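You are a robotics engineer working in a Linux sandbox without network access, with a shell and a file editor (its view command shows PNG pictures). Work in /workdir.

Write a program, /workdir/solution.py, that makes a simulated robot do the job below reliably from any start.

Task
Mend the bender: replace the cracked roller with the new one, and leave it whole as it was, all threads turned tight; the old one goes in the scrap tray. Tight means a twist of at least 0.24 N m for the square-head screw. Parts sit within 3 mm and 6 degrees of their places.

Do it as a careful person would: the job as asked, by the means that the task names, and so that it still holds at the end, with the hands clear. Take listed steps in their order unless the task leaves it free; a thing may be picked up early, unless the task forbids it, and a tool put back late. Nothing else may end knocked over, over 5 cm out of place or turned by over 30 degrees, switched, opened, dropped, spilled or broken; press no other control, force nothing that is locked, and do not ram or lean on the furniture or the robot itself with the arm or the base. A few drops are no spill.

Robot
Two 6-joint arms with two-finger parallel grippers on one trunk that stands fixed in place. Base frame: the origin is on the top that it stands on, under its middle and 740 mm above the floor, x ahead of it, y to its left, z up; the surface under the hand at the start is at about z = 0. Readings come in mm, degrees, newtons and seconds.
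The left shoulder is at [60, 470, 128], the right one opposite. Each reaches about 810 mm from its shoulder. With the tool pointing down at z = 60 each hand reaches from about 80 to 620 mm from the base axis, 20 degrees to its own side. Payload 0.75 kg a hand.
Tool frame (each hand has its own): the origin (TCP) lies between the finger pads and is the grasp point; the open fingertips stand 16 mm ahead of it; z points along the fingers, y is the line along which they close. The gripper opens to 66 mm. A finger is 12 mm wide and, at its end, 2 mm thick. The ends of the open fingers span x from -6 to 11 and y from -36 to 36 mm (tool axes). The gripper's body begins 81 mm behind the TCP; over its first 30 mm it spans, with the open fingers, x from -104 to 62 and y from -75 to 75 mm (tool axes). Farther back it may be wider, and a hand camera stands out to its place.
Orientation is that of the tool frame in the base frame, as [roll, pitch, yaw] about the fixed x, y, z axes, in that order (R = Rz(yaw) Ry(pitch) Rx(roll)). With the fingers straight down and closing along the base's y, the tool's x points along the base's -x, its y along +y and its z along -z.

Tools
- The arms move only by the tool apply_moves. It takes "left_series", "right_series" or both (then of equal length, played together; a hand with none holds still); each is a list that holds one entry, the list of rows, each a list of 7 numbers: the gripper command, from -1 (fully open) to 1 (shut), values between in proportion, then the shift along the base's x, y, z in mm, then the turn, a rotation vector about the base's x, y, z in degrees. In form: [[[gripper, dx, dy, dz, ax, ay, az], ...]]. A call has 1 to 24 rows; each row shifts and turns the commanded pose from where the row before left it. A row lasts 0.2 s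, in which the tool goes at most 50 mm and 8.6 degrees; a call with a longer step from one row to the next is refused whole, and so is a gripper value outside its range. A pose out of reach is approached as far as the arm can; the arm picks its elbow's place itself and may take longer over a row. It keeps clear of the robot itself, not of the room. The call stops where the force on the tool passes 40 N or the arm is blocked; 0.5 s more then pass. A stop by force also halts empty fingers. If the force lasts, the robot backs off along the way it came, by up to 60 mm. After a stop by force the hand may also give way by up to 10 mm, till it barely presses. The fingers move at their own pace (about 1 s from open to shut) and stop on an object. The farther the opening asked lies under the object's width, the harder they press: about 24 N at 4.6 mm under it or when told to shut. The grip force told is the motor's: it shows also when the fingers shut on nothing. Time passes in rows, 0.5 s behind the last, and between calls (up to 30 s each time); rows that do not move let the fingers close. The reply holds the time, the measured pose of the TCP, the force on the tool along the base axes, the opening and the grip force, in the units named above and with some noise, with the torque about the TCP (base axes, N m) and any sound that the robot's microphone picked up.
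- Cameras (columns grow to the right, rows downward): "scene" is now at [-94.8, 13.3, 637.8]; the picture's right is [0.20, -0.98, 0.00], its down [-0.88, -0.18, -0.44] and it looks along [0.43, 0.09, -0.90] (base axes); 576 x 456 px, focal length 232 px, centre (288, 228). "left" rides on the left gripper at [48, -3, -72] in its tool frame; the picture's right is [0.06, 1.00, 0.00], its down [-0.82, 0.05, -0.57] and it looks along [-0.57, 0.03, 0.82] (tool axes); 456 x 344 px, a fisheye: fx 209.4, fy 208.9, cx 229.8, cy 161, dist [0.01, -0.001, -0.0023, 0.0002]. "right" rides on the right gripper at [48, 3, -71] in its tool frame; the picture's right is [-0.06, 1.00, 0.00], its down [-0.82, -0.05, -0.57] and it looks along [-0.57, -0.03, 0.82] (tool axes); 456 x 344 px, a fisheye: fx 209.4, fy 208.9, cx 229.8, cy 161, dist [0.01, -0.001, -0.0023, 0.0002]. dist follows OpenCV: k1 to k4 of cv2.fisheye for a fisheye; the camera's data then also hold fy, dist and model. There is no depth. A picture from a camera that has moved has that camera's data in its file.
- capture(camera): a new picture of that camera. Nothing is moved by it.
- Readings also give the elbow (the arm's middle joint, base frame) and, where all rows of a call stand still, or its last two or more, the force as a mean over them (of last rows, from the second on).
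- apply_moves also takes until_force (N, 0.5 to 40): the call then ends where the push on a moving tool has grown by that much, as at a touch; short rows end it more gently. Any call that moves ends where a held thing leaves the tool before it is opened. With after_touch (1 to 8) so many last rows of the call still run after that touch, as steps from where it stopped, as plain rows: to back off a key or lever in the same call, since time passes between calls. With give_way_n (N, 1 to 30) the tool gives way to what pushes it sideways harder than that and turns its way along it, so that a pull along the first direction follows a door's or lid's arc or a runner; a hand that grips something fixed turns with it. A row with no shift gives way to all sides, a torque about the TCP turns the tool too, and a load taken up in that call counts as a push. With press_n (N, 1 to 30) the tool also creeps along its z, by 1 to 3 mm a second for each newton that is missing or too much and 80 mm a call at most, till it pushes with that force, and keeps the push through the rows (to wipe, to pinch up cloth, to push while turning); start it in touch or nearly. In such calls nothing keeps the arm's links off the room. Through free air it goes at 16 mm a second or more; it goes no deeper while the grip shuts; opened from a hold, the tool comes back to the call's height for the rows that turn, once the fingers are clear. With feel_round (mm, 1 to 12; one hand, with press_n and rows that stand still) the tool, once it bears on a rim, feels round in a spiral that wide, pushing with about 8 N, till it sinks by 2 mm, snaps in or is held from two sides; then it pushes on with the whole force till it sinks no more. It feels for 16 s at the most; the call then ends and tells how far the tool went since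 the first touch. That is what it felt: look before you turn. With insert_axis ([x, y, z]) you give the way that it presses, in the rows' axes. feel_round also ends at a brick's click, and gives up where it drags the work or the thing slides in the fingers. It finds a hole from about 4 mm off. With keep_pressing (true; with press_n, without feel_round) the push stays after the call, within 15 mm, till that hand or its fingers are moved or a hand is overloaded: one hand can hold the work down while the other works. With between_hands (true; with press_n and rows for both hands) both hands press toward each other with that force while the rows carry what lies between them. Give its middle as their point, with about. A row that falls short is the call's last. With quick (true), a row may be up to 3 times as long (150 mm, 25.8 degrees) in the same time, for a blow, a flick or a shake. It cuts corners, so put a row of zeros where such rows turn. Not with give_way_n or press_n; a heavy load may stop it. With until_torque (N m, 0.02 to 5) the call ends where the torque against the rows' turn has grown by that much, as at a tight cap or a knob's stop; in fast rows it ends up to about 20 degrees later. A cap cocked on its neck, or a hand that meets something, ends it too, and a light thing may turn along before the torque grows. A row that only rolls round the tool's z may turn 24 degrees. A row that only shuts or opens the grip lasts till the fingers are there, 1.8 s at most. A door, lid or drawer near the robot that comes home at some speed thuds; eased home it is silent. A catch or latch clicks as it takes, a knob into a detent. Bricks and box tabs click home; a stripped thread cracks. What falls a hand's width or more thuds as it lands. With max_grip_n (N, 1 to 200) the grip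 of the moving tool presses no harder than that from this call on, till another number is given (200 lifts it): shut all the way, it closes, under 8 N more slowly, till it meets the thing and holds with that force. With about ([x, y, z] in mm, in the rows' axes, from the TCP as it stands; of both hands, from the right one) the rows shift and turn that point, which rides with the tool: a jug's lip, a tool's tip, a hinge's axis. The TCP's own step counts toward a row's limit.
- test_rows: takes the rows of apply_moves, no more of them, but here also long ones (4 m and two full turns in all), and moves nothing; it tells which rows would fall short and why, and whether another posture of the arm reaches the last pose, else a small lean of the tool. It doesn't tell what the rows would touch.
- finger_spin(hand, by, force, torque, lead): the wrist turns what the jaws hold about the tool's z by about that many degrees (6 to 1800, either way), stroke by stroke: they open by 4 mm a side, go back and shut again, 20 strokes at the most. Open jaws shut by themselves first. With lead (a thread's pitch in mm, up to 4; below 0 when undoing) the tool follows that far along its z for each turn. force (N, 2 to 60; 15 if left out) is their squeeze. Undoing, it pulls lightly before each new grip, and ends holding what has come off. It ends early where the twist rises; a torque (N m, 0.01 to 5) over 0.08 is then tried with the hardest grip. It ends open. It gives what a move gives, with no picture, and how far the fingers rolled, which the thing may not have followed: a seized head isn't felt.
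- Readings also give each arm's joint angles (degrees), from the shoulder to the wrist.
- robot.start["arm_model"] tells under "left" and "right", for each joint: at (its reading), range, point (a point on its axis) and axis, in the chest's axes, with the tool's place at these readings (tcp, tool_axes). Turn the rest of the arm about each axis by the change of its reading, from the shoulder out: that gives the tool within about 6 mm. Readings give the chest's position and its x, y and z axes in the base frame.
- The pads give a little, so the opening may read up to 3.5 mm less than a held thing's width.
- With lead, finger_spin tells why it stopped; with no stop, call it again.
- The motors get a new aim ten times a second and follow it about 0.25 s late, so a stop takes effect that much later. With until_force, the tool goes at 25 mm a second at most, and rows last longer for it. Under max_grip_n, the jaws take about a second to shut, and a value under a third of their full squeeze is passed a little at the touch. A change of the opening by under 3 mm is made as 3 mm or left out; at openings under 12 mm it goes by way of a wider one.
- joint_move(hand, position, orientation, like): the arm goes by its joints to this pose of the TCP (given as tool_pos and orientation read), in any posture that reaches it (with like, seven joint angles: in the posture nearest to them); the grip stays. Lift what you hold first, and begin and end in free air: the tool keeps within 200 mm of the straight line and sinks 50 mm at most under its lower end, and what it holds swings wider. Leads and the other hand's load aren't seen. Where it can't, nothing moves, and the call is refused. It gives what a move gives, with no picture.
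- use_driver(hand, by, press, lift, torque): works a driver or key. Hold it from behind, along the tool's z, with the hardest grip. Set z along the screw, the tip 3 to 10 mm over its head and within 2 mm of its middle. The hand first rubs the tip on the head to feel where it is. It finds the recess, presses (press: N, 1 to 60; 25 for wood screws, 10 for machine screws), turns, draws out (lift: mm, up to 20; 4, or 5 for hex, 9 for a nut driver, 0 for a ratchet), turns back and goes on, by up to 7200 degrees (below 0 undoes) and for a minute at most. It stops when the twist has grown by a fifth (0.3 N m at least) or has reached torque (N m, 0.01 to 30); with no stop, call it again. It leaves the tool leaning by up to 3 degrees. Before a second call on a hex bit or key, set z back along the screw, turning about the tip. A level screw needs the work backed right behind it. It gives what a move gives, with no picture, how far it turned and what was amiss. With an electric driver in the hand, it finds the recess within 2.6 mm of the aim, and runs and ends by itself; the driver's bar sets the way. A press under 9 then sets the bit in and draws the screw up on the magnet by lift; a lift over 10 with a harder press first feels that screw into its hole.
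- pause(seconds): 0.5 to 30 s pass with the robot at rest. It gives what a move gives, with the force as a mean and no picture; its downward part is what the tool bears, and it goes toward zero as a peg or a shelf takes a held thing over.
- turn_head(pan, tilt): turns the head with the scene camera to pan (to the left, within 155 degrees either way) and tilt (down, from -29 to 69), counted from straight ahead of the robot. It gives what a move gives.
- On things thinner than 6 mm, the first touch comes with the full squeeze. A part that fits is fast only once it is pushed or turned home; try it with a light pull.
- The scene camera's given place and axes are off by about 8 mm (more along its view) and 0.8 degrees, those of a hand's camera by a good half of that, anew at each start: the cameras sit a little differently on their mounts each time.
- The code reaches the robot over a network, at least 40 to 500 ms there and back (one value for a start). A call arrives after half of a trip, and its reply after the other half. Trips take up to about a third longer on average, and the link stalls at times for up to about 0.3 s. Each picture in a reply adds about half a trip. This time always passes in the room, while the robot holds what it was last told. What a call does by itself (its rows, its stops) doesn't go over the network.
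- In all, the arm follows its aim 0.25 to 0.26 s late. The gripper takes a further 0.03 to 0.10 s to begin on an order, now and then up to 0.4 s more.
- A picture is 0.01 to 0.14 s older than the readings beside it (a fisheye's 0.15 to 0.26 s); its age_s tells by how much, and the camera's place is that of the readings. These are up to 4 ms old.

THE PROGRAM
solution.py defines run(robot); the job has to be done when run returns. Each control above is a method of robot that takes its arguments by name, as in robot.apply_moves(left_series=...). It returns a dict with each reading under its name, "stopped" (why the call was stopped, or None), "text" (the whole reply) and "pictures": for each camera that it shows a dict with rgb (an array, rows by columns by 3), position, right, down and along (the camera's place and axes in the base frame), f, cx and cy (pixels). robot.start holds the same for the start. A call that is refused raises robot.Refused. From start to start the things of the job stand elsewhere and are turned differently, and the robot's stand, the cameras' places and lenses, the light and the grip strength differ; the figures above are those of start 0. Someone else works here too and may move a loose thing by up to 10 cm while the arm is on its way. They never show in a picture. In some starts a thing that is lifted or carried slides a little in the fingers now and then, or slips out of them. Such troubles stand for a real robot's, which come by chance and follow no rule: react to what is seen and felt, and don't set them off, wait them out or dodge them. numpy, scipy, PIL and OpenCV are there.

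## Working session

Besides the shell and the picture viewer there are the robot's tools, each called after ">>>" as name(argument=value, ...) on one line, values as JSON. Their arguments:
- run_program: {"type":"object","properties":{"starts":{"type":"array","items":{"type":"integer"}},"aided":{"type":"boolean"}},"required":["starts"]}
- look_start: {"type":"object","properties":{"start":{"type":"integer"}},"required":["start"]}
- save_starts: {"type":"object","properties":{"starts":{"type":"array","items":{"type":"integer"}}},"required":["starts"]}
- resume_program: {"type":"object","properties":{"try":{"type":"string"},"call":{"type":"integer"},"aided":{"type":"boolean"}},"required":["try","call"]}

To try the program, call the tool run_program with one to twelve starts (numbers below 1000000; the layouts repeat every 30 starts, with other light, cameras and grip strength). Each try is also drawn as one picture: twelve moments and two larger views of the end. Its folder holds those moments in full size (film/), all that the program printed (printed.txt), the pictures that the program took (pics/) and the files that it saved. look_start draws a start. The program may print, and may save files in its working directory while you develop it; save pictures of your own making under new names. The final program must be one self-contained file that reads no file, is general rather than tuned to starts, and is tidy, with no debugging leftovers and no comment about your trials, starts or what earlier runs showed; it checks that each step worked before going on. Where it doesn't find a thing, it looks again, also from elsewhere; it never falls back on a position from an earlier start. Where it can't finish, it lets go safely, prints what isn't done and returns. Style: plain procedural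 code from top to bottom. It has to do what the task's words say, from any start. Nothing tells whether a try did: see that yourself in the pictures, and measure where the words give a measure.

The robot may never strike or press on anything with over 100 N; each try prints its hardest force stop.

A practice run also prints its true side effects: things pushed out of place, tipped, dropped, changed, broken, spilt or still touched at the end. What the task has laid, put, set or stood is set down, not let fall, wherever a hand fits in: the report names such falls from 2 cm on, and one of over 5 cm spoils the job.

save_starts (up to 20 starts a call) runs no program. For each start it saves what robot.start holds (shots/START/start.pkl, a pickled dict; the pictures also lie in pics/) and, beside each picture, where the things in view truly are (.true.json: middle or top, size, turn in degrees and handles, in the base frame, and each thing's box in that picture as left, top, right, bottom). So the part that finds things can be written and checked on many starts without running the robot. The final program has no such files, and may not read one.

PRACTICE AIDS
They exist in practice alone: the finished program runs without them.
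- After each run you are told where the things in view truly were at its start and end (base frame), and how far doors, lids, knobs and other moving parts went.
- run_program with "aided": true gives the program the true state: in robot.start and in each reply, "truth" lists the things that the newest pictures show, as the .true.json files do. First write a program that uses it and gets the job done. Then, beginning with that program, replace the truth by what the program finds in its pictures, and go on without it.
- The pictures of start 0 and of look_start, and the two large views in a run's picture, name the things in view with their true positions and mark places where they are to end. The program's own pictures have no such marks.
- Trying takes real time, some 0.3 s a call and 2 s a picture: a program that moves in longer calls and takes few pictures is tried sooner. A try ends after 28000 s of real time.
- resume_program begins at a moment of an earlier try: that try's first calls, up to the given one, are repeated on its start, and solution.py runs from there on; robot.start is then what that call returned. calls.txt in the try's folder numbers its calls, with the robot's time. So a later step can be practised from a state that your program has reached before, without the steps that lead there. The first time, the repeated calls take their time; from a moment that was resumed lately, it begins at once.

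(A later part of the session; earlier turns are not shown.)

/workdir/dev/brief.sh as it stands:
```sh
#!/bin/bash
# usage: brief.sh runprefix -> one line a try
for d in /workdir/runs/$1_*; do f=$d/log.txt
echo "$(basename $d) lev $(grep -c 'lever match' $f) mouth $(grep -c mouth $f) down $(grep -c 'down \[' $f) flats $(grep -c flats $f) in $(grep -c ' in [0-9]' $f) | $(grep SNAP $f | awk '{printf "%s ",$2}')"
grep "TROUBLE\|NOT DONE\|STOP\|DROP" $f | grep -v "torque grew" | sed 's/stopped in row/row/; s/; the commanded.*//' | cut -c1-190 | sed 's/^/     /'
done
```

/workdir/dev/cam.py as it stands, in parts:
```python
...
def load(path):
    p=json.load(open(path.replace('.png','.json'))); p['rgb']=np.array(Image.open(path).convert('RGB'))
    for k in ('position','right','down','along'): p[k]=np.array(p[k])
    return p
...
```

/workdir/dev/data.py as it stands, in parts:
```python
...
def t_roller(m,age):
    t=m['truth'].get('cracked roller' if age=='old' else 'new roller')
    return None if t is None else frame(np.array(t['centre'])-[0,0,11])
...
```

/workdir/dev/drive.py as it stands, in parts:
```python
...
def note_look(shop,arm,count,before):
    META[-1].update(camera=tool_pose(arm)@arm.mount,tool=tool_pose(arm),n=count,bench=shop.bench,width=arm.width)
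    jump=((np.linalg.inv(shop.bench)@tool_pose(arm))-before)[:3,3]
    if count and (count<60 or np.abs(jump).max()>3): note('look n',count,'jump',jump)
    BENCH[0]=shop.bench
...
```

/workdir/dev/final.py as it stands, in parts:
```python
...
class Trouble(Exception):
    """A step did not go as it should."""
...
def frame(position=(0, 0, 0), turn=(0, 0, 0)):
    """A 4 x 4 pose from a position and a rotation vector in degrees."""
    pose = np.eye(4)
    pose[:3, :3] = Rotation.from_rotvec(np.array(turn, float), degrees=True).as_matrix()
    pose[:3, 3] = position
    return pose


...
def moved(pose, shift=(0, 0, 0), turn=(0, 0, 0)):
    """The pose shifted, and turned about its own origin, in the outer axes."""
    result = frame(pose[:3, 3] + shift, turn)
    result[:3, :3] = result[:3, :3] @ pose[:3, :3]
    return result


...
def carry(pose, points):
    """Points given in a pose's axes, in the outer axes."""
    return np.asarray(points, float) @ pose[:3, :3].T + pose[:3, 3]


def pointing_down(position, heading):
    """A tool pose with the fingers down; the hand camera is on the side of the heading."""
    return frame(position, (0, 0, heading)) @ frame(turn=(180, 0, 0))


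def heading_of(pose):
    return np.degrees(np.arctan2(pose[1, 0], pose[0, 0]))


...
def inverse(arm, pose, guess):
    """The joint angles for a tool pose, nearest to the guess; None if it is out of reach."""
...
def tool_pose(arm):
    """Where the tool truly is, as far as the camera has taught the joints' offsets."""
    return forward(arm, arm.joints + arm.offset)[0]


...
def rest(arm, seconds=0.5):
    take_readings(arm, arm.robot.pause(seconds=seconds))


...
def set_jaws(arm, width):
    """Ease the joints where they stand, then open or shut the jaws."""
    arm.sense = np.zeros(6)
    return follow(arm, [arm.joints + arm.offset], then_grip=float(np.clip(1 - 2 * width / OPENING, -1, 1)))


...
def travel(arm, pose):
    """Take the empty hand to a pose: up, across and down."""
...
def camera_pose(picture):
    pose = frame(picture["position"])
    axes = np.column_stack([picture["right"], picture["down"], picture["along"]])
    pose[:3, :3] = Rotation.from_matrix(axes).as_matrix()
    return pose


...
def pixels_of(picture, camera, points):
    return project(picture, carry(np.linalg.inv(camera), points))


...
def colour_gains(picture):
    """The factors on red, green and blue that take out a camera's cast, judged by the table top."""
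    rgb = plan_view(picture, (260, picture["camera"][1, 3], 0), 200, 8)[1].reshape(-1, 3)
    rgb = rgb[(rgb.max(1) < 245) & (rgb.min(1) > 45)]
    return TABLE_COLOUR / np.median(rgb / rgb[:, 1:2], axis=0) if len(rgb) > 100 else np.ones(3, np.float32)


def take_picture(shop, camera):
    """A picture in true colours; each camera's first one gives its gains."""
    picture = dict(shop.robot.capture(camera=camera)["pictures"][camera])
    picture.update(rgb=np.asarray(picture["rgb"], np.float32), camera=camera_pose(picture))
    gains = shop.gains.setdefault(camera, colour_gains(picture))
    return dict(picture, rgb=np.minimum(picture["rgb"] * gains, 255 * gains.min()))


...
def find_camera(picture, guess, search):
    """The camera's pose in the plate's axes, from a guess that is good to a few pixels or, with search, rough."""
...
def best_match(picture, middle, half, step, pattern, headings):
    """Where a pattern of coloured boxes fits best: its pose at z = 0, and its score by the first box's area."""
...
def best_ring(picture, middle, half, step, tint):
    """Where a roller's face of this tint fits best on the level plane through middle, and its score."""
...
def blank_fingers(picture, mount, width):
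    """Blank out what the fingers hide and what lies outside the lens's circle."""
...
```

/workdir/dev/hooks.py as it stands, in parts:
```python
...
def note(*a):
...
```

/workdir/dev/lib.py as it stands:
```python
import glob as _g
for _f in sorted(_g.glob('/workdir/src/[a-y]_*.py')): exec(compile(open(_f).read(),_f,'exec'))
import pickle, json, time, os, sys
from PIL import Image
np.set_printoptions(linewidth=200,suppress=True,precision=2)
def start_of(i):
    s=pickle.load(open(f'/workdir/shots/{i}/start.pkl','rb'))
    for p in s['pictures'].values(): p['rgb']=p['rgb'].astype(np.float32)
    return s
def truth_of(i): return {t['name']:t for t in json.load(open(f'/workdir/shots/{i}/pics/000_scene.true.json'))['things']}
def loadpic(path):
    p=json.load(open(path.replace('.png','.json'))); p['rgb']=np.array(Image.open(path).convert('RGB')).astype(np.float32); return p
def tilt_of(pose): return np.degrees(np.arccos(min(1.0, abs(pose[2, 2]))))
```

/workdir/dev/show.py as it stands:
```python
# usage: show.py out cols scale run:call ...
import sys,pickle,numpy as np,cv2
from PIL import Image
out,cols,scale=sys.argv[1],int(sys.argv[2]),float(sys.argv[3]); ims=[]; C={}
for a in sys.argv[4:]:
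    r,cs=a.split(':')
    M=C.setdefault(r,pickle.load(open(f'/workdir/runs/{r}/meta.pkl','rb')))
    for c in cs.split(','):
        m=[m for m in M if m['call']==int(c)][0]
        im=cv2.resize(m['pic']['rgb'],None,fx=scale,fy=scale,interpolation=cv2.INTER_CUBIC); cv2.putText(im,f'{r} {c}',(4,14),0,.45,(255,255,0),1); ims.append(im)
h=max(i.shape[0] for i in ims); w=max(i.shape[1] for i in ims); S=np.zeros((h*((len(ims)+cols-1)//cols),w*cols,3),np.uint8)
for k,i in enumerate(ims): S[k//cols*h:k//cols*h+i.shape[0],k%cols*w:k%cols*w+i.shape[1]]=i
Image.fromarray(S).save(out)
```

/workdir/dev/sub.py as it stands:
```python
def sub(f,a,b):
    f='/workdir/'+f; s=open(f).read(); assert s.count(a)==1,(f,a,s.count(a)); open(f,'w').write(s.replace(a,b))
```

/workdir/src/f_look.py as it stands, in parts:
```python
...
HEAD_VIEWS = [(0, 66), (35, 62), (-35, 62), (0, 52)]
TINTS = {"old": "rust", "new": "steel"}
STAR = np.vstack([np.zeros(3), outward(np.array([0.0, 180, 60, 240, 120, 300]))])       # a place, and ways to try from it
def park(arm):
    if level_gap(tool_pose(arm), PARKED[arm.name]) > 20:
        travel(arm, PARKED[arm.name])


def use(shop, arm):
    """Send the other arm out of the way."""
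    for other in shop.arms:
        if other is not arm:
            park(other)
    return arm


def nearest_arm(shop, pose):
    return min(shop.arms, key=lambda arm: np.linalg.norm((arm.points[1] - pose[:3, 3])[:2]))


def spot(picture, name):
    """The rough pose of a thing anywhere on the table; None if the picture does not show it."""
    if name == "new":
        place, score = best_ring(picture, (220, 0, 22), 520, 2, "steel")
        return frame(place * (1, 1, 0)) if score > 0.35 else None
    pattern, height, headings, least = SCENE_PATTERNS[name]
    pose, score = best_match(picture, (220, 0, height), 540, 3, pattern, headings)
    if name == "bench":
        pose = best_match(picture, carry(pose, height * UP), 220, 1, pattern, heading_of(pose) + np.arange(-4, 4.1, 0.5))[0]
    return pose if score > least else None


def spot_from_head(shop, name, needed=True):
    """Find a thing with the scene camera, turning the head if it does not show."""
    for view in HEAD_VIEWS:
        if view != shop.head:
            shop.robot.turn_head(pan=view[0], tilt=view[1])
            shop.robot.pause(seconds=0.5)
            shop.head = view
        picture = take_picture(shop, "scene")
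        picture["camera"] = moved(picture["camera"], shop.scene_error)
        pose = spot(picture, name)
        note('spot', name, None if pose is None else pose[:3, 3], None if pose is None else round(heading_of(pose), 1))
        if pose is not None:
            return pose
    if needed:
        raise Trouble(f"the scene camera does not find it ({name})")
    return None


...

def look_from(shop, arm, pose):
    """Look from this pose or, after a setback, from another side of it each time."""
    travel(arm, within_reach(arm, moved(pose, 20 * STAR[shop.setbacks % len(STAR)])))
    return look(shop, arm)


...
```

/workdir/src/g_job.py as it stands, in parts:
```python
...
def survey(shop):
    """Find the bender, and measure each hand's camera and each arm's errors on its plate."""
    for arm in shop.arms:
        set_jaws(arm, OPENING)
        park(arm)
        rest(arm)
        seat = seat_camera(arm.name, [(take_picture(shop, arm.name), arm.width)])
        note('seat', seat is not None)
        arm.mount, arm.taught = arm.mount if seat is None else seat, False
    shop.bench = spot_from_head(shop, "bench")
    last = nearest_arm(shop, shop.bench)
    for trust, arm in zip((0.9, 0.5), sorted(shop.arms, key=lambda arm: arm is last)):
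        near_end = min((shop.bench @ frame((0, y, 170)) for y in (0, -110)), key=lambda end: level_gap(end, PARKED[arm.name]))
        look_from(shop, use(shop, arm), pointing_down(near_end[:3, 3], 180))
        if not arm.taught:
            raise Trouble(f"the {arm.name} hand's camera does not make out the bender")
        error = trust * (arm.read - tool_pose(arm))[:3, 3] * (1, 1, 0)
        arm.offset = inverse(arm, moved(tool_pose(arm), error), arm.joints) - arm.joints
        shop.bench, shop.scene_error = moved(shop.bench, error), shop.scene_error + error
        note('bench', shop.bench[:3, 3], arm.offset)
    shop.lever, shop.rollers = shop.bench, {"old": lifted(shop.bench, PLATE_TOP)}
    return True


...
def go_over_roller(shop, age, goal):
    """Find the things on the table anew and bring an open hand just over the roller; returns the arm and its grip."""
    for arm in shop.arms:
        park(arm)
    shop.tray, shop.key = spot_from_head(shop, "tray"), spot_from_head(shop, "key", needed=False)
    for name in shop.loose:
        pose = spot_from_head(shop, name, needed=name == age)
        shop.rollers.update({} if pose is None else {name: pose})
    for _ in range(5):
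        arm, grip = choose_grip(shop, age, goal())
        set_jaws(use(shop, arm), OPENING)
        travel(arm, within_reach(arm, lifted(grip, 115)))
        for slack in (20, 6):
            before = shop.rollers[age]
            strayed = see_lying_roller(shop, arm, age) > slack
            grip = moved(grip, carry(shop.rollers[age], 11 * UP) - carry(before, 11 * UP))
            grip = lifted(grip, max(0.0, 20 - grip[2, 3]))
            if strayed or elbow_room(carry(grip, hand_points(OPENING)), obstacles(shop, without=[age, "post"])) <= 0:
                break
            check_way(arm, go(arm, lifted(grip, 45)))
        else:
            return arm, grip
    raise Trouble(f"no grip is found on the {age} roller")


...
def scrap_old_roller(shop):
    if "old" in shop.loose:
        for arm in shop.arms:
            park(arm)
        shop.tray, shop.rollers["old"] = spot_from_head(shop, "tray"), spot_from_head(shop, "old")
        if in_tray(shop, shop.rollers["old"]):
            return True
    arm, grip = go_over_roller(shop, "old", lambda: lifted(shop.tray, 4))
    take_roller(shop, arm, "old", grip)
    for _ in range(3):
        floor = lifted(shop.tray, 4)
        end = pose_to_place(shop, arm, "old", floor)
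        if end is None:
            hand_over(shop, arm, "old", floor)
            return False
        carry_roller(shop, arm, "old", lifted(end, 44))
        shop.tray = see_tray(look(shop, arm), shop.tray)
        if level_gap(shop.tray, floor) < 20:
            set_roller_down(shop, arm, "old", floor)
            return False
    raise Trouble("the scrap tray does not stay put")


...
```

>>> run_program(starts=[211,212,213,214,215,216,217,218,219,220], aided=true)

```text
start 211: the program ran to its end; ended at 668 s after 418 calls; force stops 0; side effects: none; picture: runs/046_start211/film.png
truly, at the start (base frame, mm): new roller middle [112.0, -249.0, 11.0], turned -48.0 degrees; bending lever middle [205.0, -50.0, 32.0], turned -90.0 degrees; cover disc middle [205.0, 45.0, 51.0], turned -90.0 degrees; square-head screw middle [205.0, 45.0, 55.0], turned -90.0 degrees; cracked roller middle [205.0, 45.0, 23.0], turned -90.0 degrees; bender scrap top [140.0, 223.0, 4.0], turned -69.0 degrees; leaflet middle [502.0, 55.0, 133.0], turned -88.0 degrees; box key middle [223.0, -287.0, 63.0], turned -71.0 degrees; key stand middle [223.0, -287.0, 14.0], turned -71.0 degrees; scrap tray middle [140.0, 223.0, 18.0], turned -69.0 degrees
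truly, at the end (base frame, mm): new roller middle [205.0, 45.0, 23.0], turned 71.0 degrees; bending lever middle [205.0, -50.0, 32.0], turned -90.0 degrees; cover disc middle [204.0, 45.0, 51.0], turned -81.0 degrees; square-head screw middle [205.0, 45.0, 55.0], turned -28.0 degrees; cracked roller middle [146.0, 222.0, 15.0], turned -85.0 degrees; bender scrap top [140.0, 223.0, 4.0], turned -69.0 degrees; box key middle [223.0, -287.0, 63.0], turned -71.0 degrees; key stand middle [223.0, -287.0, 14.0], turned -71.0 degrees; scrap tray middle [140.0, 223.0, 18.0], turned -69.0 degrees
Setback: the right jaws stand at 0.0 mm instead of 21.7 mm.
Setback: the right jaws stand at 0.0 mm instead of 49.8 mm.
Setback: the right jaws stand at 0.0 mm instead of 21.7 mm.
The screw was twisted with 0.45 N m.

start 212: the program ran to its end; ended at 664 s after 352 calls; force stops 1, the hardest at 56 N; side effects: none; picture: runs/046_start212/film.png
truly, at the start (base frame, mm): new roller middle [204.0, -268.0, 11.0], turned 157.0 degrees; bending lever middle [205.0, 50.0, 32.0], turned -90.0 degrees; cover disc middle [205.0, 145.0, 51.0], turned -90.0 degrees; square-head screw middle [205.0, 145.0, 55.0], turned -90.0 degrees; cracked roller middle [205.0, 145.0, 23.0], turned -90.0 degrees; bender scrap top [306.0, 385.0, 4.0], turned -113.0 degrees; box key middle [194.0, -130.0, 63.0], turned -85.0 degrees; scrap tray middle [306.0, 385.0, 18.0], turned -113.0 degrees; key stand middle [194.0, -130.0, 14.0], turned -85.0 degrees; leaflet middle [521.0, -29.0, 133.0], turned -95.0 degrees
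truly, at the end (base frame, mm): new roller middle [205.0, 145.0, 23.0], turned -72.0 degrees; bending lever middle [205.0, 50.0, 32.0], turned -90.0 degrees; cover disc middle [205.0, 144.0, 51.0], turned -90.0 degrees; square-head screw middle [205.0, 145.0, 55.0], turned -15.0 degrees; cracked roller middle [314.0, 391.0, 15.0], turned 155.0 degrees; bender scrap top [306.0, 385.0, 4.0], turned -113.0 degrees; scrap tray middle [306.0, 385.0, 18.0], turned -113.0 degrees; box key middle [194.0, -130.0, 63.0], turned -85.0 degrees; key stand middle [194.0, -130.0, 14.0], turned -85.0 degrees; reinforcing bar middle [245.0, -774.0, 17.0], turned -90.0 degrees
Setback: the left jaws stand at 0.0 mm instead of 49.8 mm.
Setback: the right jaws stand at 0.0 mm instead of 49.8 mm.
The screw was twisted with 0.52 N m.

start 213: the program ran to its end; ended at 666 s after 378 calls; force stops 0; side effects: none; picture: runs/046_start213/film.png
truly, at the start (base frame, mm): new roller middle [400.0, -41.0, 11.0], turned 175.0 degrees; bending lever middle [305.0, 0.0, 32.0], turned -90.0 degrees; cover disc middle [305.0, 95.0, 51.0], turned -90.0 degrees; square-head screw middle [305.0, 95.0, 55.0], turned -90.0 degrees; cracked roller middle [305.0, 95.0, 23.0], turned -90.0 degrees; bender scrap top [417.0, 273.0, 4.0], turned -63.0 degrees; box key middle [346.0, -268.0, 63.0], turned -100.0 degrees; scrap tray middle [417.0, 273.0, 18.0], turned -63.0 degrees; key stand middle [346.0, -268.0, 14.0], turned -100.0 degrees; leaflet middle [636.0, 24.0, 133.0], turned -85.0 degrees
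truly, at the end (base frame, mm): new roller middle [305.0, 95.0, 23.0], turned 25.0 degrees; bending lever middle [304.0, 0.0, 32.0], turned -90.0 degrees; cover disc middle [304.0, 94.0, 51.0], turned -81.0 degrees; square-head screw middle [305.0, 95.0, 55.0], turned -15.0 degrees; cracked roller middle [426.0, 270.0, 15.0], turned 145.0 degrees; bender scrap top [417.0, 273.0, 4.0], turned -63.0 degrees; box key middle [346.0, -268.0, 63.0], turned -100.0 degrees; key stand middle [346.0, -268.0, 14.0], turned -100.0 degrees; scrap tray middle [417.0, 273.0, 18.0], turned -63.0 degrees
The screw was twisted with 0.49 N m.

start 214: the program ran to its end; ended at 403 s after 257 calls; force stops 0; side effects: none; picture: runs/046_start214/film.png
truly, at the start (base frame, mm): new roller middle [436.0, -82.0, 11.0], turned 44.0 degrees; bending lever middle [305.0, -50.0, 32.0], turned -90.0 degrees; cover disc middle [305.0, 45.0, 51.0], turned -90.0 degrees; square-head screw middle [305.0, 45.0, 55.0], turned -90.0 degrees; cracked roller middle [305.0, 45.0, 23.0], turned -90.0 degrees; bender scrap top [271.0, 241.0, 4.0], turned -106.0 degrees; box key middle [311.0, -250.0, 63.0], turned -85.0 degrees; scrap tray middle [271.0, 241.0, 18.0], turned -106.0 degrees; key stand middle [311.0, -250.0, 14.0], turned -85.0 degrees; leaflet middle [625.0, -45.0, 133.0], turned -98.0 degrees
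truly, at the end (base frame, mm): new roller middle [329.0, 23.0, 37.0], turned -94.0 degrees; bending lever middle [326.0, -52.0, 32.0], turned -119.0 degrees; cover disc middle [373.0, 32.0, 49.0], turned -118.0 degrees; square-head screw middle [373.0, 32.0, 53.0], turned -28.0 degrees; cracked roller middle [282.0, 238.0, 15.0], turned -105.0 degrees; bender scrap top [271.0, 241.0, 4.0], turned -106.0 degrees; box key middle [311.0, -250.0, 63.0], turned -85.0 degrees; key stand middle [311.0, -250.0, 14.0], turned -85.0 degrees; scrap tray middle [271.0, 241.0, 18.0], turned -106.0 degrees
Setback: the right jaws stand at 0.0 mm instead of 49.8 mm.
Setback: the right hand's camera does not find the new roller.
Setback: the right hand's camera does not find the new roller.
Setback: the right hand's camera does not find the new roller.
Setback: the right hand's camera does not find the new roller.
Setback: the right hand's camera does not find the new roller.
Setback: the right hand's camera does not find the new roller.
Setback: the right hand's camera does not find the new roller.
Setback: the right hand's camera does not find the new roller.
NOT DONE fit the new roller

start 215: the program ran to its end; ended at 514 s after 336 calls; force stops 0; side effects: none; picture: runs/046_start215/film.png
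truly, at the start (base frame, mm): new roller middle [317.0, 40.0, 11.0], turned 141.0 degrees; bending lever middle [205.0, -50.0, 32.0], turned -90.0 degrees; cover disc middle [205.0, 45.0, 51.0], turned -90.0 degrees; square-head screw middle [205.0, 45.0, 55.0], turned -90.0 degrees; cracked roller middle [205.0, 45.0, 23.0], turned -90.0 degrees; bender scrap top [321.0, 252.0, 4.0], turned -96.0 degrees; box key middle [321.0, -145.0, 63.0], turned -101.0 degrees; key stand middle [321.0, -145.0, 14.0], turned -101.0 degrees; scrap tray middle [321.0, 252.0, 18.0], turned -96.0 degrees; leaflet middle [554.0, 18.0, 133.0], turned -95.0 degrees
truly, at the end (base frame, mm): new roller middle [205.0, 45.0, 23.0], turned -78.0 degrees; bending lever middle [206.0, -50.0, 32.0], turned -90.0 degrees; cover disc middle [205.0, 44.0, 51.0], turned -97.0 degrees; square-head screw middle [205.0, 45.0, 55.0], turned -9.0 degrees; cracked roller middle [330.0, 247.0, 15.0], turned 145.0 degrees; bender scrap top [321.0, 252.0, 4.0], turned -96.0 degrees; scrap tray middle [321.0, 252.0, 18.0], turned -96.0 degrees; box key middle [321.0, -145.0, 63.0], turned -101.0 degrees; key stand middle [321.0, -145.0, 14.0], turned -101.0 degrees
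The screw was twisted with 0.43 N m.

start 216: the program ran to its end; ended at 668 s after 378 calls; force stops 0; side effects: none; picture: runs/046_start216/film.png
truly, at the start (base frame, mm): new roller middle [66.0, -100.0, 11.0], turned -13.0 degrees; bending lever middle [305.0, -50.0, 32.0], turned -90.0 degrees; cover disc middle [305.0, 45.0, 51.0], turned -90.0 degrees; square-head screw middle [305.0, 45.0, 55.0], turned -90.0 degrees; cracked roller middle [305.0, 45.0, 23.0], turned -90.0 degrees; bender scrap top [433.0, 220.0, 4.0], turned -100.0 degrees; scrap tray middle [433.0, 220.0, 18.0], turned -100.0 degrees; box key middle [266.0, -319.0, 63.0], turned -113.0 degrees; leaflet middle [631.0, -122.0, 133.0], turned -79.0 degrees; key stand middle [266.0, -319.0, 14.0], turned -113.0 degrees
truly, at the end (base frame, mm): new roller middle [305.0, 45.0, 23.0], turned -135.0 degrees; bending lever middle [306.0, -50.0, 32.0], turned -89.0 degrees; cover disc middle [304.0, 45.0, 51.0], turned -89.0 degrees; square-head screw middle [305.0, 45.0, 55.0], turned -14.0 degrees; cracked roller middle [443.0, 219.0, 15.0], turned 140.0 degrees; bender scrap top [433.0, 220.0, 4.0], turned -100.0 degrees; box key middle [266.0, -319.0, 63.0], turned -113.0 degrees; key stand middle [266.0, -319.0, 14.0], turned -113.0 degrees; scrap tray middle [433.0, 220.0, 18.0], turned -100.0 degrees
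Setback: the right jaws stand at 20.2 mm instead of 49.8 mm.
The screw was twisted with 0.49 N m.

start 217: the program ran to its end; ended at 458 s after 298 calls; force stops 0; side effects: none; picture: runs/046_start217/film.png
truly, at the start (base frame, mm): new roller middle [134.0, -153.0, 11.0], turned -30.0 degrees; bending lever middle [255.0, -100.0, 32.0], turned -90.0 degrees; cover disc middle [255.0, -5.0, 51.0], turned -90.0 degrees; square-head screw middle [255.0, -5.0, 55.0], turned -90.0 degrees; cracked roller middle [255.0, -5.0, 23.0], turned -90.0 degrees; bender scrap top [243.0, 267.0, 4.0], turned -75.0 degrees; box key middle [275.0, -282.0, 63.0], turned -119.0 degrees; leaflet middle [519.0, 47.0, 133.0], turned -97.0 degrees; scrap tray middle [243.0, 267.0, 18.0], turned -75.0 degrees; key stand middle [275.0, -282.0, 14.0], turned -119.0 degrees
truly, at the end (base frame, mm): new roller middle [255.0, -4.0, 23.0], turned 60.0 degrees; bending lever middle [255.0, -100.0, 32.0], turned -90.0 degrees; cover disc middle [255.0, -6.0, 51.0], turned -88.0 degrees; square-head screw middle [255.0, -5.0, 55.0], turned -29.0 degrees; cracked roller middle [253.0, 260.0, 15.0], turned -90.0 degrees; bender scrap top [243.0, 267.0, 4.0], turned -75.0 degrees; box key middle [275.0, -282.0, 63.0], turned -119.0 degrees; key stand middle [275.0, -282.0, 14.0], turned -119.0 degrees; scrap tray middle [243.0, 267.0, 18.0], turned -75.0 degrees
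The screw was twisted with 0.46 N m.

start 218: the program ran to its end; ended at 627 s after 353 calls; force stops 0; side effects: none; picture: runs/046_start218/film.png
truly, at the start (base frame, mm): new roller middle [55.0, -95.0, 11.0], turned -7.0 degrees; bending lever middle [255.0, -100.0, 32.0], turned -90.0 degrees; cover disc middle [255.0, -5.0, 51.0], turned -90.0 degrees; square-head screw middle [255.0, -5.0, 55.0], turned -90.0 degrees; cracked roller middle [255.0, -5.0, 23.0], turned -90.0 degrees; bender scrap top [245.0, 243.0, 4.0], turned -74.0 degrees; box key middle [403.0, -321.0, 63.0], turned -58.0 degrees; leaflet middle [502.0, 13.0, 133.0], turned -104.0 degrees; scrap tray middle [245.0, 243.0, 18.0], turned -74.0 degrees; key stand middle [403.0, -321.0, 14.0], turned -58.0 degrees
truly, at the end (base frame, mm): new roller middle [255.0, -5.0, 23.0], turned 54.0 degrees; bending lever middle [254.0, -100.0, 32.0], turned -91.0 degrees; cover disc middle [254.0, -5.0, 51.0], turned -82.0 degrees; square-head screw middle [255.0, -5.0, 55.0], turned -24.0 degrees; cracked roller middle [257.0, 252.0, 15.0], turned -60.0 degrees; bender scrap top [245.0, 243.0, 4.0], turned -74.0 degrees; box key middle [403.0, -321.0, 63.0], turned -58.0 degrees; scrap tray middle [245.0, 243.0, 18.0], turned -74.0 degrees; key stand middle [403.0, -321.0, 14.0], turned -58.0 degrees
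The screw was twisted with 0.51 N m.

start 219: the program ran to its end; ended at 573 s after 357 calls; force stops 0; side effects: none; picture: runs/046_start219/film.png
truly, at the start (base frame, mm): new roller middle [135.0, -165.0, 11.0], turned 180.0 degrees; bending lever middle [305.0, -50.0, 32.0], turned -90.0 degrees; cover disc middle [305.0, 45.0, 51.0], turned -90.0 degrees; square-head screw middle [305.0, 45.0, 55.0], turned -90.0 degrees; cracked roller middle [305.0, 45.0, 23.0], turned -90.0 degrees; bender scrap top [306.0, 317.0, 4.0], turned -82.0 degrees; scrap tray middle [306.0, 317.0, 18.0], turned -82.0 degrees; box key middle [290.0, -339.0, 63.0], turned -79.0 degrees; leaflet middle [608.0, -157.0, 133.0], turned -102.0 degrees; key stand middle [290.0, -339.0, 14.0], turned -79.0 degrees
truly, at the end (base frame, mm): new roller middle [305.0, 45.0, 23.0], turned 61.0 degrees; bending lever middle [304.0, -50.0, 32.0], turned -90.0 degrees; cover disc middle [304.0, 46.0, 51.0], turned -90.0 degrees; square-head screw middle [305.0, 45.0, 55.0], turned -14.0 degrees; cracked roller middle [313.0, 327.0, 15.0], turned -50.0 degrees; bender scrap top [306.0, 317.0, 4.0], turned -82.0 degrees; box key middle [290.0, -339.0, 63.0], turned -79.0 degrees; key stand middle [290.0, -339.0, 14.0], turned -79.0 degrees; scrap tray middle [306.0, 317.0, 18.0], turned -82.0 degrees
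Setback: the right jaws stand at 0.0 mm instead of 21.7 mm.
Setback: the right jaws stand at 0.0 mm instead of 21.7 mm.
The screw was twisted with 0.43 N m.

start 220: the program ran to its end; ended at 587 s after 354 calls; force stops 0; side effects: none; picture: runs/046_start220/film.png
truly, at the start (base frame, mm): new roller middle [175.0, -208.0, 11.0], turned 84.0 degrees; bending lever middle [255.0, -50.0, 32.0], turned -90.0 degrees; cover disc middle [255.0, 45.0, 51.0], turned -90.0 degrees; square-head screw middle [255.0, 45.0, 55.0], turned -90.0 degrees; cracked roller middle [255.0, 45.0, 23.0], turned -90.0 degrees; bender scrap top [345.0, 264.0, 4.0], turned -55.0 degrees; box key middle [405.0, -187.0, 63.0], turned -81.0 degrees; scrap tray middle [345.0, 264.0, 18.0], turned -55.0 degrees; key stand middle [405.0, -187.0, 14.0], turned -81.0 degrees; leaflet middle [600.0, 52.0, 133.0], turned -88.0 degrees
truly, at the end (base frame, mm): new roller middle [255.0, 45.0, 23.0], turned 157.0 degrees; bending lever middle [255.0, -50.0, 32.0], turned -90.0 degrees; cover disc middle [256.0, 46.0, 51.0], turned -93.0 degrees; square-head screw middle [255.0, 45.0, 55.0], turned -31.0 degrees; cracked roller middle [349.0, 252.0, 15.0], turned 175.0 degrees; bender scrap top [345.0, 264.0, 4.0], turned -55.0 degrees; scrap tray middle [345.0, 264.0, 18.0], turned -55.0 degrees; box key middle [405.0, -187.0, 63.0], turned -81.0 degrees; key stand middle [405.0, -187.0, 14.0], turned -81.0 degrees
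Setback: the right jaws stand at 0.0 mm instead of 21.7 mm.
Setback: the left jaws stand at 0.0 mm instead of 49.8 mm.
Setback: the left jaws stand at 0.0 mm instead of 49.8 mm.
Setback: the right jaws stand at 0.0 mm instead of 49.8 mm.
The screw was twisted with 0.38 N m.
```

```bash
cd /workdir && bash dev/brief.sh 046 | cut -c1-170 | grep -v "214.*does not find" | awk '!(/does not find the new roller/ && c++>0)'; grep -A12 DROP runs/046_start214/log.txt | cut -c1-150 | tail -30
```

```text
046_start211 lev 6 mouth 1 down 1 flats 3 in 6 | 0s 28s 129s 215s 260s 350s 460s 627s 
     #86 157s DROP [-0.3 -0.4  2.8] lever ['put', 'lift_lever', 'take_lever_off']
     #89 162s TROUBLE the right jaws stand at 0.0 mm instead of 21.7 mm ['take_lever_off:333', 'lift_lever:307', 'check_grip:16']
     #180 288s DROP [ -95.9 -178.7   17.2] roller ['fit_new_roller', 'keep_trying', 'drive']
     #183 295s TROUBLE the right jaws stand at 0.0 mm instead of 49.8 mm ['fit_new_roller:561', 'carry_roller:464', 'check_grip:16']
     #253 392s DROP [ 7.5 -2.7 26.3] lever ['line_up', 'put_lever_back', 'keep_trying']
     #256 396s TROUBLE the right jaws stand at 0.0 mm instead of 21.7 mm ['put_lever_back:363', 'line_up:52', 'check_grip:16']
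046_start212 lev 4 mouth 1 down 1 flats 3 in 6 | 0s 33s 140s 202s 306s 421s 495s 630s 
     #119 234s DROP [-0.7  1.  35.1] roller ['carry_roller', 'scrap_old_roller', 'keep_trying']
     #122 239s STOP apply_moves row 4 (left hand): the force on the tool passed its limit at 56 N (the readings are from after the stop)
     #122 239s TROUBLE the left jaws stand at 0.0 mm instead of 49.8 mm ['scrap_old_roller:515', 'carry_roller:461', 'check_grip:16']
     #185 346s DROP [ 119.3 -173.6   20.1] roller ['hand_over', 'fit_new_roller', 'keep_trying']
     #188 351s TROUBLE the right jaws stand at 0.0 mm instead of 49.8 mm ['fit_new_roller:559', 'hand_over:491', 'carry_roller:464', 'check_grip:16']
046_start213 lev 4 mouth 1 down 2 flats 3 in 6 | 0s 32s 142s 195s 246s 346s 421s 627s 
     #218 373s DROP [68.1 -9.7  0.1] lever ['put', 'lift_lever', 'put_lever_back']
046_start214 lev 2 mouth 0 down 1 flats 0 in 0 | 0s 26s 120s 173s 216s 
     #163 250s DROP [ 3.8 -1.6 60.8] roller ['line_up', 'lower_over_post', 'fit_new_roller']
     #166 254s TROUBLE the right jaws stand at 0.0 mm instead of 49.8 mm ['fit_new_roller:562', 'lower_over_post:529', 'line_up:52', 'check_grip:16']
     #178 272s TROUBLE the right hand's camera does not find the new roller ['fit_new_roller:553', 'go_over_roller:422', 'see_lying_roller:403']
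     #255 397s NOT DONE fit the new roller
046_start215 lev 4 mouth 1 down 1 flats 3 in 6 | 0s 25s 118s 170s 214s 267s 324s 486s 
046_start216 lev 4 mouth 1 down 1 flats 3 in 6 | 0s 30s 135s 197s 254s 350s 426s 629s 
     #183 316s DROP [-0.3  0.1 29.2] roller ['put', 'lower_over_post', 'fit_new_roller']
     #186 322s TROUBLE the right jaws stand at 20.2 mm instead of 49.8 mm ['fit_new_roller:562', 'lower_over_post:539', 'check_grip:16']
046_start217 lev 4 mouth 1 down 1 flats 3 in 6 | 0s 24s 116s 166s 207s 244s 305s 433s 
046_start218 lev 6 mouth 1 down 1 flats 3 in 6 | 0s 31s 146s 207s 258s 310s 463s 595s 
     #211 363s DROP [ 0.5 -0.   1.1] lever ['put', 'put_lever_back', 'keep_trying']
046_start219 lev 6 mouth 1 down 1 flats 3 in 6 | 0s 28s 128s 222s 270s 314s 409s 533s 
     #88 160s DROP [ 0.2  0.5 18.6] lever ['put', 'lift_lever', 'take_lever_off']
     #91 163s TROUBLE the right jaws stand at 0.0 mm instead of 21.7 mm ['take_lever_off:333', 'lift_lever:307', 'check_grip:16']
     #224 342s DROP [ 68.8 -13.8  30.3] lever ['put', 'lift_lever', 'put_lever_back']
     #226 345s TROUBLE the right jaws stand at 0.0 mm instead of 21.7 mm ['put_lever_back:359', 'lift_lever:307', 'check_grip:16']
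046_start220 lev 4 mouth 0 down 0 flats 3 in 6 | 0s 28s 128s 189s 277s 346s 417s 553s 
     #91 165s DROP [ 67.7 -16.8  15.6] lever ['put', 'put_lever_aside', 'take_lever_off']
     #94 170s TROUBLE the right jaws stand at 0.0 mm instead of 21.7 mm ['take_lever_off:334', 'put_lever_aside:320', 'check_grip:16']
     #126 218s DROP [-0.8  1.7 50.8] roller ['carry_roller', 'scrap_old_roller', 'keep_trying']
     #129 222s TROUBLE the left jaws stand at 0.0 mm instead of 49.8 mm ['scrap_old_roller:515', 'carry_roller:461', 'check_grip:16']
     #156 262s DROP [ 95.2 206.7  49.1] roller ['scrap_old_roller', 'keep_trying', 'drive']
     #159 267s TROUBLE the left jaws stand at 0.0 mm instead of 49.8 mm ['scrap_old_roller:515', 'carry_roller:464', 'check_grip:16']
     #194 315s DROP [ 0.3 -0.9 45.7] roller ['put', 'lower_over_post', 'fit_new_roller']
     #197 320s TROUBLE the right jaws stand at 0.0 mm instead of 49.8 mm ['fit_new_roller:562', 'lower_over_post:531', 'check_grip:16']
#163 250s DROP [ 3.8 -1.6 60.8] roller ['line_up', 'lower_over_post', 'fit_new_roller']
#166 254s TROUBLE the right jaws stand at 0.0 mm instead of 49.8 mm ['fit_new_roller:562', 'lower_over_post:529', 'line_up:52', 'check_grip:16']
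#171 262s spot tray [280.  235.5   0. ] 75.0
#172 262s spot key [ 313. -252.    0.] 90.0
#173 262s spot old [289. 231.   0.] 0.0
#174 262s spot new [-100. -424.    0.] 0.0
#178 272s  see new [-336.3 -497.4   22.7] 0.24 0.20 err [-360.3 -475.4   -3.3] tilt 0.1/90
#178 272s TROUBLE the right hand's camera does not find the new roller ['fit_new_roller:553', 'go_over_roller:422', 'see_lying_roller:403']
#181 279s spot tray [280.  235.5   0. ] 75.0
#182 279s spot key [ 313. -252.    0.] 90.0
#183 279s spot old [289. 231.   0.] 0.0
#184 279s spot new [-100. -424.    0.] 0.0
#188 288s  see new [-312.6 -467.5   16.8] 0.25 0.13 err [-336.7 -445.5   -9.2] tilt 0.3/90
```

```bash
cd /workdir && python3 -c "
import pickle
M=pickle.load(open('/workdir/runs/046_start214/meta.pkl','rb'))
print([(m['call'],m['name']) for m in M][-40:]); print(M[-1]['truth']['new roller'])"; grep -B6 -A6 "STOP" runs/046_start212/log.txt | grep -v spot | cut -c1-170 | head -40
```

```text
[(171, 'scene'), (172, 'scene'), (173, 'scene'), (174, 'scene'), (178, 'right'), (181, 'scene'), (182, 'scene'), (183, 'scene'), (184, 'scene'), (188, 'right'), (191, 'scene'), (192, 'scene'), (193, 'scene'), (194, 'scene'), (200, 'right'), (204, 'scene'), (205, 'scene'), (206, 'scene'), (207, 'scene'), (211, 'right'), (214, 'scene'), (215, 'scene'), (216, 'scene'), (217, 'scene'), (221, 'right'), (224, 'scene'), (225, 'scene'), (226, 'scene'), (227, 'scene'), (233, 'right'), (237, 'scene'), (238, 'scene'), (239, 'scene'), (240, 'scene'), (244, 'right'), (247, 'scene'), (248, 'scene'), (249, 'scene'), (250, 'scene'), (255, 'right')]
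{'name': 'new roller', 'centre': [329.0, 23.0, 37.0], 'size': [50.0, 50.0, 22.0], 'yaw': -94.0, 'tilt': 90, 'foot_top_z': [10.0, 64.0]}
#108 215s look n 160 jump [-3.1  4.  -1.8]
#108 215s  see old [-0.4  0.1 11.9] 0.83 0.86 err [-0.3  0.2 -0.1] tilt 0.7/0
#112 221s  see old [-0.1  0.1 12.2] 0.73 0.82 err [-0.2  0.2  0.2] tilt 0.7/0
#118 231s  see old [-0.9  0.  12.8] 0.38 0.78 err [-0.   0.1  0.8] tilt 0.9/0
#119 234s DROP [-0.7  1.  35.1] roller ['carry_roller', 'scrap_old_roller', 'keep_trying']
#122 239s STOP apply_moves stopped in row 4 (left hand): the force on the tool passed its limit at 56 N (the readings are from after the stop); the commanded pose is now 
#122 239s TROUBLE the left jaws stand at 0.0 mm instead of 49.8 mm ['scrap_old_roller:515', 'carry_roller:461', 'check_grip:16']
--
#300 540s flats [left [208.5 147.5  82.3] z[-0.3  0. ] h-90 F[ 3. -4.  0.] M-0.02 w10.8]
#302 547s in 0 [left [206.1 145.2  81.2] z[-0.5 -0.6] h0 F[-4.  1. 10.] M0.07 w10.8] None
#307 563s in 270 [left [205.5 144.9  82.1] z[-0.2 -0.6] h-0 F[-1. -3. -1.] M0.04 w10.8] None
#312 580s in 540 [left [206.  144.8  81.4] z[-0.3 -0.1] h0 F[-1. -3. -1.] M0.01 w10.8] None
#318 598s in 810 [left [205.7 145.   79.9] z[-0.2 -0.3] h0 F[-1. -4.  0.] M0.00 w10.8] None
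#323 613s in 1080 [left [205.4 144.7  79.3] z[-0.4 -0.2] h0 F[-1. -5.  0.] M0.05 w10.8] None
#328 627s STOP apply_moves stopped in row 9 (left hand): the torque grew by the amount asked; the commanded pose is now the measured one
#328 627s in 1350 [left [211.8 144.8  79.6] z[ 0.8 -0.8] h176 F[-1.  1.  5.] M-0.22 w10.8] stopped in row 9 (left hand): the torque grew by the amount asked; the commande
#330 630s SNAP 7
#343 650s flats [2. 0. 1.] [left [209.3 147.   76.5] z[-0.1  0.1] h176 F[-0.  0. -0.] M-0.05 w10.8]
#344 651s tight [left [209.2 146.8  76.6] z[-0.2 -0. ] h173 F[ 0. -0.  0.] M0.29 w10.8]
#345 652s tight [left [209.3 146.7  76.6] z[-0.4 -0.1] h170 F[ 0. -2.  0.] M0.33 w10.8]
#346 653s tight [left [209.3 146.6  76.6] z[-0.4 -0.2] h166 F[-0. -3.  0.] M0.40 w11.2]
```

```bash
cd /workdir && cat > dev/t_false.py <<'E'
exec(open('/workdir/dev/data.py').read())
from multiprocessing import Pool
def one(f):
    M=pickle.load(open(f,'rb')); S=[m for m in M if m['name']=='scene']
    if not S or M[0]['call']>10: return []
    def prep(m):
        p=dict(m['pic']); p['rgb']=p['rgb'].astype(np.float32); p['camera']=camera_pose(p); return p
    g=colour_gains(prep(S[0])); out=[]
    for m in [m for m in S if 'fit_new_roller' in m['stack']][:1]:
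        p=prep(m); p['rgb']=np.minimum(p['rgb']*g,255*g.min()); r=[]
        for age in ('new','old'):
            t=t_roller(m,age)
            if t is None: return []
            F=(lambda q: best_ring(q,(220,0,22),520,2,'steel')) if age=='new' else (lambda q: (lambda a:(a[0][:3,3],a[1]))(best_match(q,(220,0,24),540,3,RUST_PATTERN,[0])))
            s1=F(p)[1]; q=dict(p,rgb=p['rgb'].copy()); x,y=pixels_of(p,p['camera'],carry(t,11*UP)).round().astype(int); q['rgb'][max(0,y-18):y+18,max(0,x-18):x+18]=np.nan
            pl,s2=F(q); r+=[s1,s2,*pl[:2]]
        out.append(r)
    return out
with Pool(2) as P: A=np.array(sum(P.map(one,sorted(glob.glob('/workdir/runs/0[34]*/meta.pkl'))),[]))
print(len(A)); print(np.percentile(A[:,[0,1,4,5]],[0,5,50,95,100],axis=0)); print(A[np.argsort(-A[:,1])[:8],:4]); print(A[np.argsort(-A[:,5])[:5],4:])
E
OMP_NUM_THREADS=1 python3 dev/t_false.py; python3 dev/show.py /tmp/m.png 2 1.3 046_start214:174,204
```

```text
56
[[0.4  0.32 0.71 0.07]
 [0.79 0.33 0.73 0.08]
 [0.95 0.36 0.77 0.1 ]
 [0.98 0.41 0.81 0.14]
 [0.98 0.43 0.81 0.17]]
[[   0.98    0.43  618.    108.  ]
 [   0.96    0.42  674.   -350.  ]
 [   0.94    0.42  672.   -240.  ]
 [   0.94    0.4   704.     40.  ]
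 [   0.96    0.4   710.   -400.  ]
 [   0.96    0.4   632.   -160.  ]
 [   0.94    0.39  590.    114.  ]
 [   0.97    0.39  612.    204.  ]]
[[  0.76   0.17 385.   291.  ]
 [  0.77   0.16 760.   -69.  ]
 [  0.8    0.14 253.   294.  ]
 [  0.75   0.14 364.   159.  ]
 [  0.78   0.14 163.   231.  ]]
```

View /tmp/m.png

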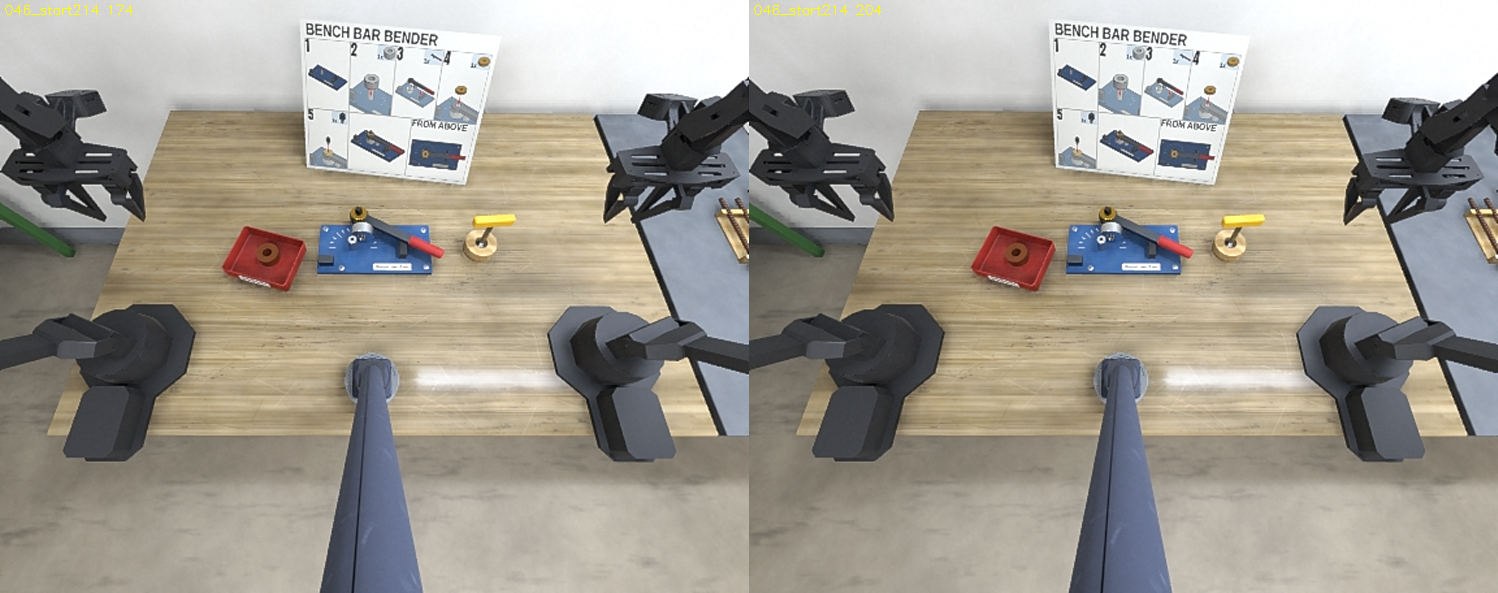

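```bash
cd /workdir && sed -i 's/(220,0,22),520,2/(20,0,22),520,2/; s/out.append(r)/out.append(r); r[0]<0.8 and print(f,m["call"],r[0],t_roller(m,"new")[:3,3])/' dev/t_false.py && OMP_NUM_THREADS=1 python3 dev/t_false.py
```

```text
56
[[0.4  0.31 0.71 0.07]
 [0.79 0.32 0.73 0.08]
 [0.95 0.34 0.77 0.1 ]
 [0.98 0.38 0.81 0.14]
 [0.98 0.38 0.81 0.17]]
[[   0.4     0.38  474.    156.  ]
 [   0.96    0.38 -102.   -428.  ]
 [   0.96    0.38   -4.     32.  ]
 [   0.98    0.38  460.    106.  ]
 [   0.98    0.38  456.    106.  ]
 [   0.9     0.37 -110.   -446.  ]
 [   0.94    0.37   26.     22.  ]
 [   0.95    0.37  -16.    -22.  ]]
[[  0.76   0.17 385.   291.  ]
 [  0.77   0.16 760.   -69.  ]
 [  0.8    0.14 253.   294.  ]
 [  0.75   0.14 364.   159.  ]
 [  0.78   0.14 163.   231.  ]]
```

```bash
cd /workdir && cat >> dev/t_false.py <<'E'
E
sed -i 's/r\[0\]<0.8 and print(f,m\["call"\],r\[0\],t_roller(m,"new")\[:3,3\])/r[0]<0.8 and print(f,m["call"],r[0],t_roller(m,"new")[:3,3],flush=True)/' dev/t_false.py; OMP_NUM_THREADS=1 python3 dev/t_false.py | grep runs
```

```text
/workdir/runs/037_start34/meta.pkl 137 0.7542192 [436. -82.   0.]
/workdir/runs/037_start35/meta.pkl 137 0.51593584 [317.  40.   0.]
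/workdir/runs/045_start200/meta.pkl 135 0.79703677 [ 357. -159.    0.]
/workdir/runs/046_start215/meta.pkl 137 0.3950592 [317.  40.   0.]
```

```bash
cd /workdir && python3 - <<'E'
exec(open('dev/sub.py').read())
f='src/f_look.py'
s=open(f).read()
a=s.index('def spot_from_head'); b=s.index('def look_from')
s=s[:a]+'''def hand_picture(shop, arm):
    """A picture of the hand's camera, once the arm has come to rest."""
    for _ in range(3):
        before = arm.read
        rest(arm)
        if np.linalg.norm((arm.read - before)[:3, 3]) < 1.0:
            break
    picture = take_picture(shop, arm.name)
    return dict(picture, rgb=blank_fingers(picture, arm.mount, arm.width), camera=tool_pose(arm) @ arm.mount)


def table_views(shop, with_hands):
    """One picture of the table after another: from the head, turned this way and that, then from the hands."""
    for arm in shop.arms:
        park(arm)
    for view in HEAD_VIEWS:
        if view != shop.head:
            shop.robot.turn_head(pan=view[0], tilt=view[1])
            shop.robot.pause(seconds=0.5)
            shop.head = view
        picture = take_picture(shop, "scene")
        yield dict(picture, camera=moved(picture["camera"], shop.scene_error))
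    for pose in HAND_VIEWS if with_hands else []:
        arm = use(shop, nearest_arm(shop, pose))
        set_jaws(arm, OPENING)
        travel(arm, pose)
        yield hand_picture(shop, arm)


def search_table(shop, name, needed=True):
    """The rough pose of a thing on the table; None if it is neither found nor needed."""
    for picture in table_views(shop, needed):
        pose = spot(picture, name)
        note('spot', name, None if pose is None else pose[:3, 3], None if pose is None else round(heading_of(pose), 1))
        if pose is not None:
            return pose
    if needed:
        raise Trouble(f"no camera finds {CALLED[name]}")
    return None


def look(shop, arm):
    """A picture of the hand's camera. Over the plate it also teaches the arm its joints' offsets."""
    picture = hand_picture(shop, arm)
    tool = np.linalg.inv(shop.bench) @ tool_pose(arm)
    count = 0
    if abs(tool[0, 3]) < 85 and -195 < tool[1, 3] < 95:
        for search in (False, True) if arm.taught else (True,):
            camera, count = find_camera(picture, tool @ arm.mount, search)
            joints = inverse(arm, shop.bench @ camera @ np.linalg.inv(arm.mount), arm.joints + arm.offset)
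            if count >= (50 if arm.taught else 100) and joints is not None:
                arm.offset, arm.taught = joints - arm.joints, True
                break
    picture["camera"] = tool_pose(arm) @ arm.mount
    note_look(shop, arm, count, tool)
    return picture


'''+s[b:]
open(f,'w').write(s)
sub(f,'''TINTS = {''','''HAND_VIEWS = [pointing_down((x, y, 210), heading) for x, heading in ((330, 0), (260, 180)) for y in (110, -110)]
CALLED = {"bench": "the bender", "lever": "the lever", "tray": "the scrap tray", "old": "the old roller", "new": "the new roller"}
TINTS = {''')
sub(f,'''best_ring(picture, (220, 0, 22), 520, 2, "steel")
        return frame(place * (1, 1, 0)) if score > 0.35''','''best_ring(picture, (50, 0, 22), 520, 2, "steel")
        return frame(place * (1, 1, 0)) if score > 0.48''')
f='src/g_job.py'
s=open(f).read().replace('spot_from_head','search_table'); open(f,'w').write(s)
sub(f,'''        park(arm)
        shop.lever = search''','''        shop.lever = search''')
sub(f,'''    for arm in shop.arms:
        park(arm)
    shop.tray, shop.key''','''    shop.tray, shop.key''')
sub(f,'''        for arm in shop.arms:
            park(arm)
        shop.tray, shop.rollers''','''        shop.tray, shop.rollers''')
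E
cat > dev/t_hand.py <<'E'
exec(open('/workdir/dev/data.py').read())
from multiprocessing import Pool
def one(i):
    s=start_of(i); t=truth_of(i); out=[]
    for c in ('left','right'):
        p=s['pictures'][c]; p['camera']=camera_pose(p); g=colour_gains(p); p['rgb']=np.minimum(p['rgb']*g,255*g.min()); p['rgb']=blank_fingers(p,MOUNTS[c],66)
        pl,sc=best_ring(p,(50,0,22),520,2,'steel'); r=[sc,np.linalg.norm(pl[:2]-t['new roller']['centre'][:2]) if 'new roller' in t else 999,*pl[:2]]
        for n,tn in (('old','cracked roller'),('tray','scrap tray'),('lever','bending lever')):
            pat,h,hd,least=SCENE_PATTERNS[n]; P,sc=best_match(p,(220,0,h),540,3,pat,hd[::2]); 
            r+=[sc,np.linalg.norm(carry(P,(0,-95*(n=='lever'),0))[:2]-t[tn]['centre'][:2]) if tn in t else 999]
        out.append([i]+r)
    return out
with Pool(2) as P: A=np.array(sum(P.map(one,range(1000,1060)),[]))
for n,k in (('new',1),('old',5),('tray',7),('lever',9)):
    ok=A[:,k+1]<(60 if n!='old' else 45); print(n,ok.sum(),np.percentile(A[ok,k],[0,25,50]) if ok.any() else '',' false top',np.sort(A[~ok,k])[-6:], A[~ok][np.argsort(A[~ok,k])[-6:],k+1])
ok=A[:,2]<60; print(A[~ok][np.argsort(A[~ok,1])[-6:],:5])
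E
OMP_NUM_THREADS=1 python3 dev/t_hand.py
```

```text
new 29 [0.28 0.75 0.93]  false top [0.47 0.54 0.63 0.64 0.65 0.68] [400.01 219.18 271.81 230.57 372.37 318.51]
old 44 [0.05 0.07 0.11]  false top [0.14 0.15 0.15 0.16 0.16 0.17] [329.87 243.25 338.87 337.52 323.61 345.23]
tray 91 [0.01 0.38 0.68]  false top [0.09 0.1  0.21 0.22 0.66 0.72] [365.   374.79  68.82  68.1   60.92  63.64]
lever 82 [0.31 1.   1.17]  false top [0.53 0.53 0.56 0.57 0.57 0.6 ] [283.4  679.44 384.28 399.4  350.7  494.21]
[[1047.      0.47  400.01  268.     84.  ]
 [1020.      0.54  219.18  290.      6.  ]
 [1045.      0.63  271.81  286.     74.  ]
 [1000.      0.64  230.57  244.     12.  ]
 [1013.      0.65  372.37  242.     88.  ]
 [1008.      0.68  318.51  250.     82.  ]]
```

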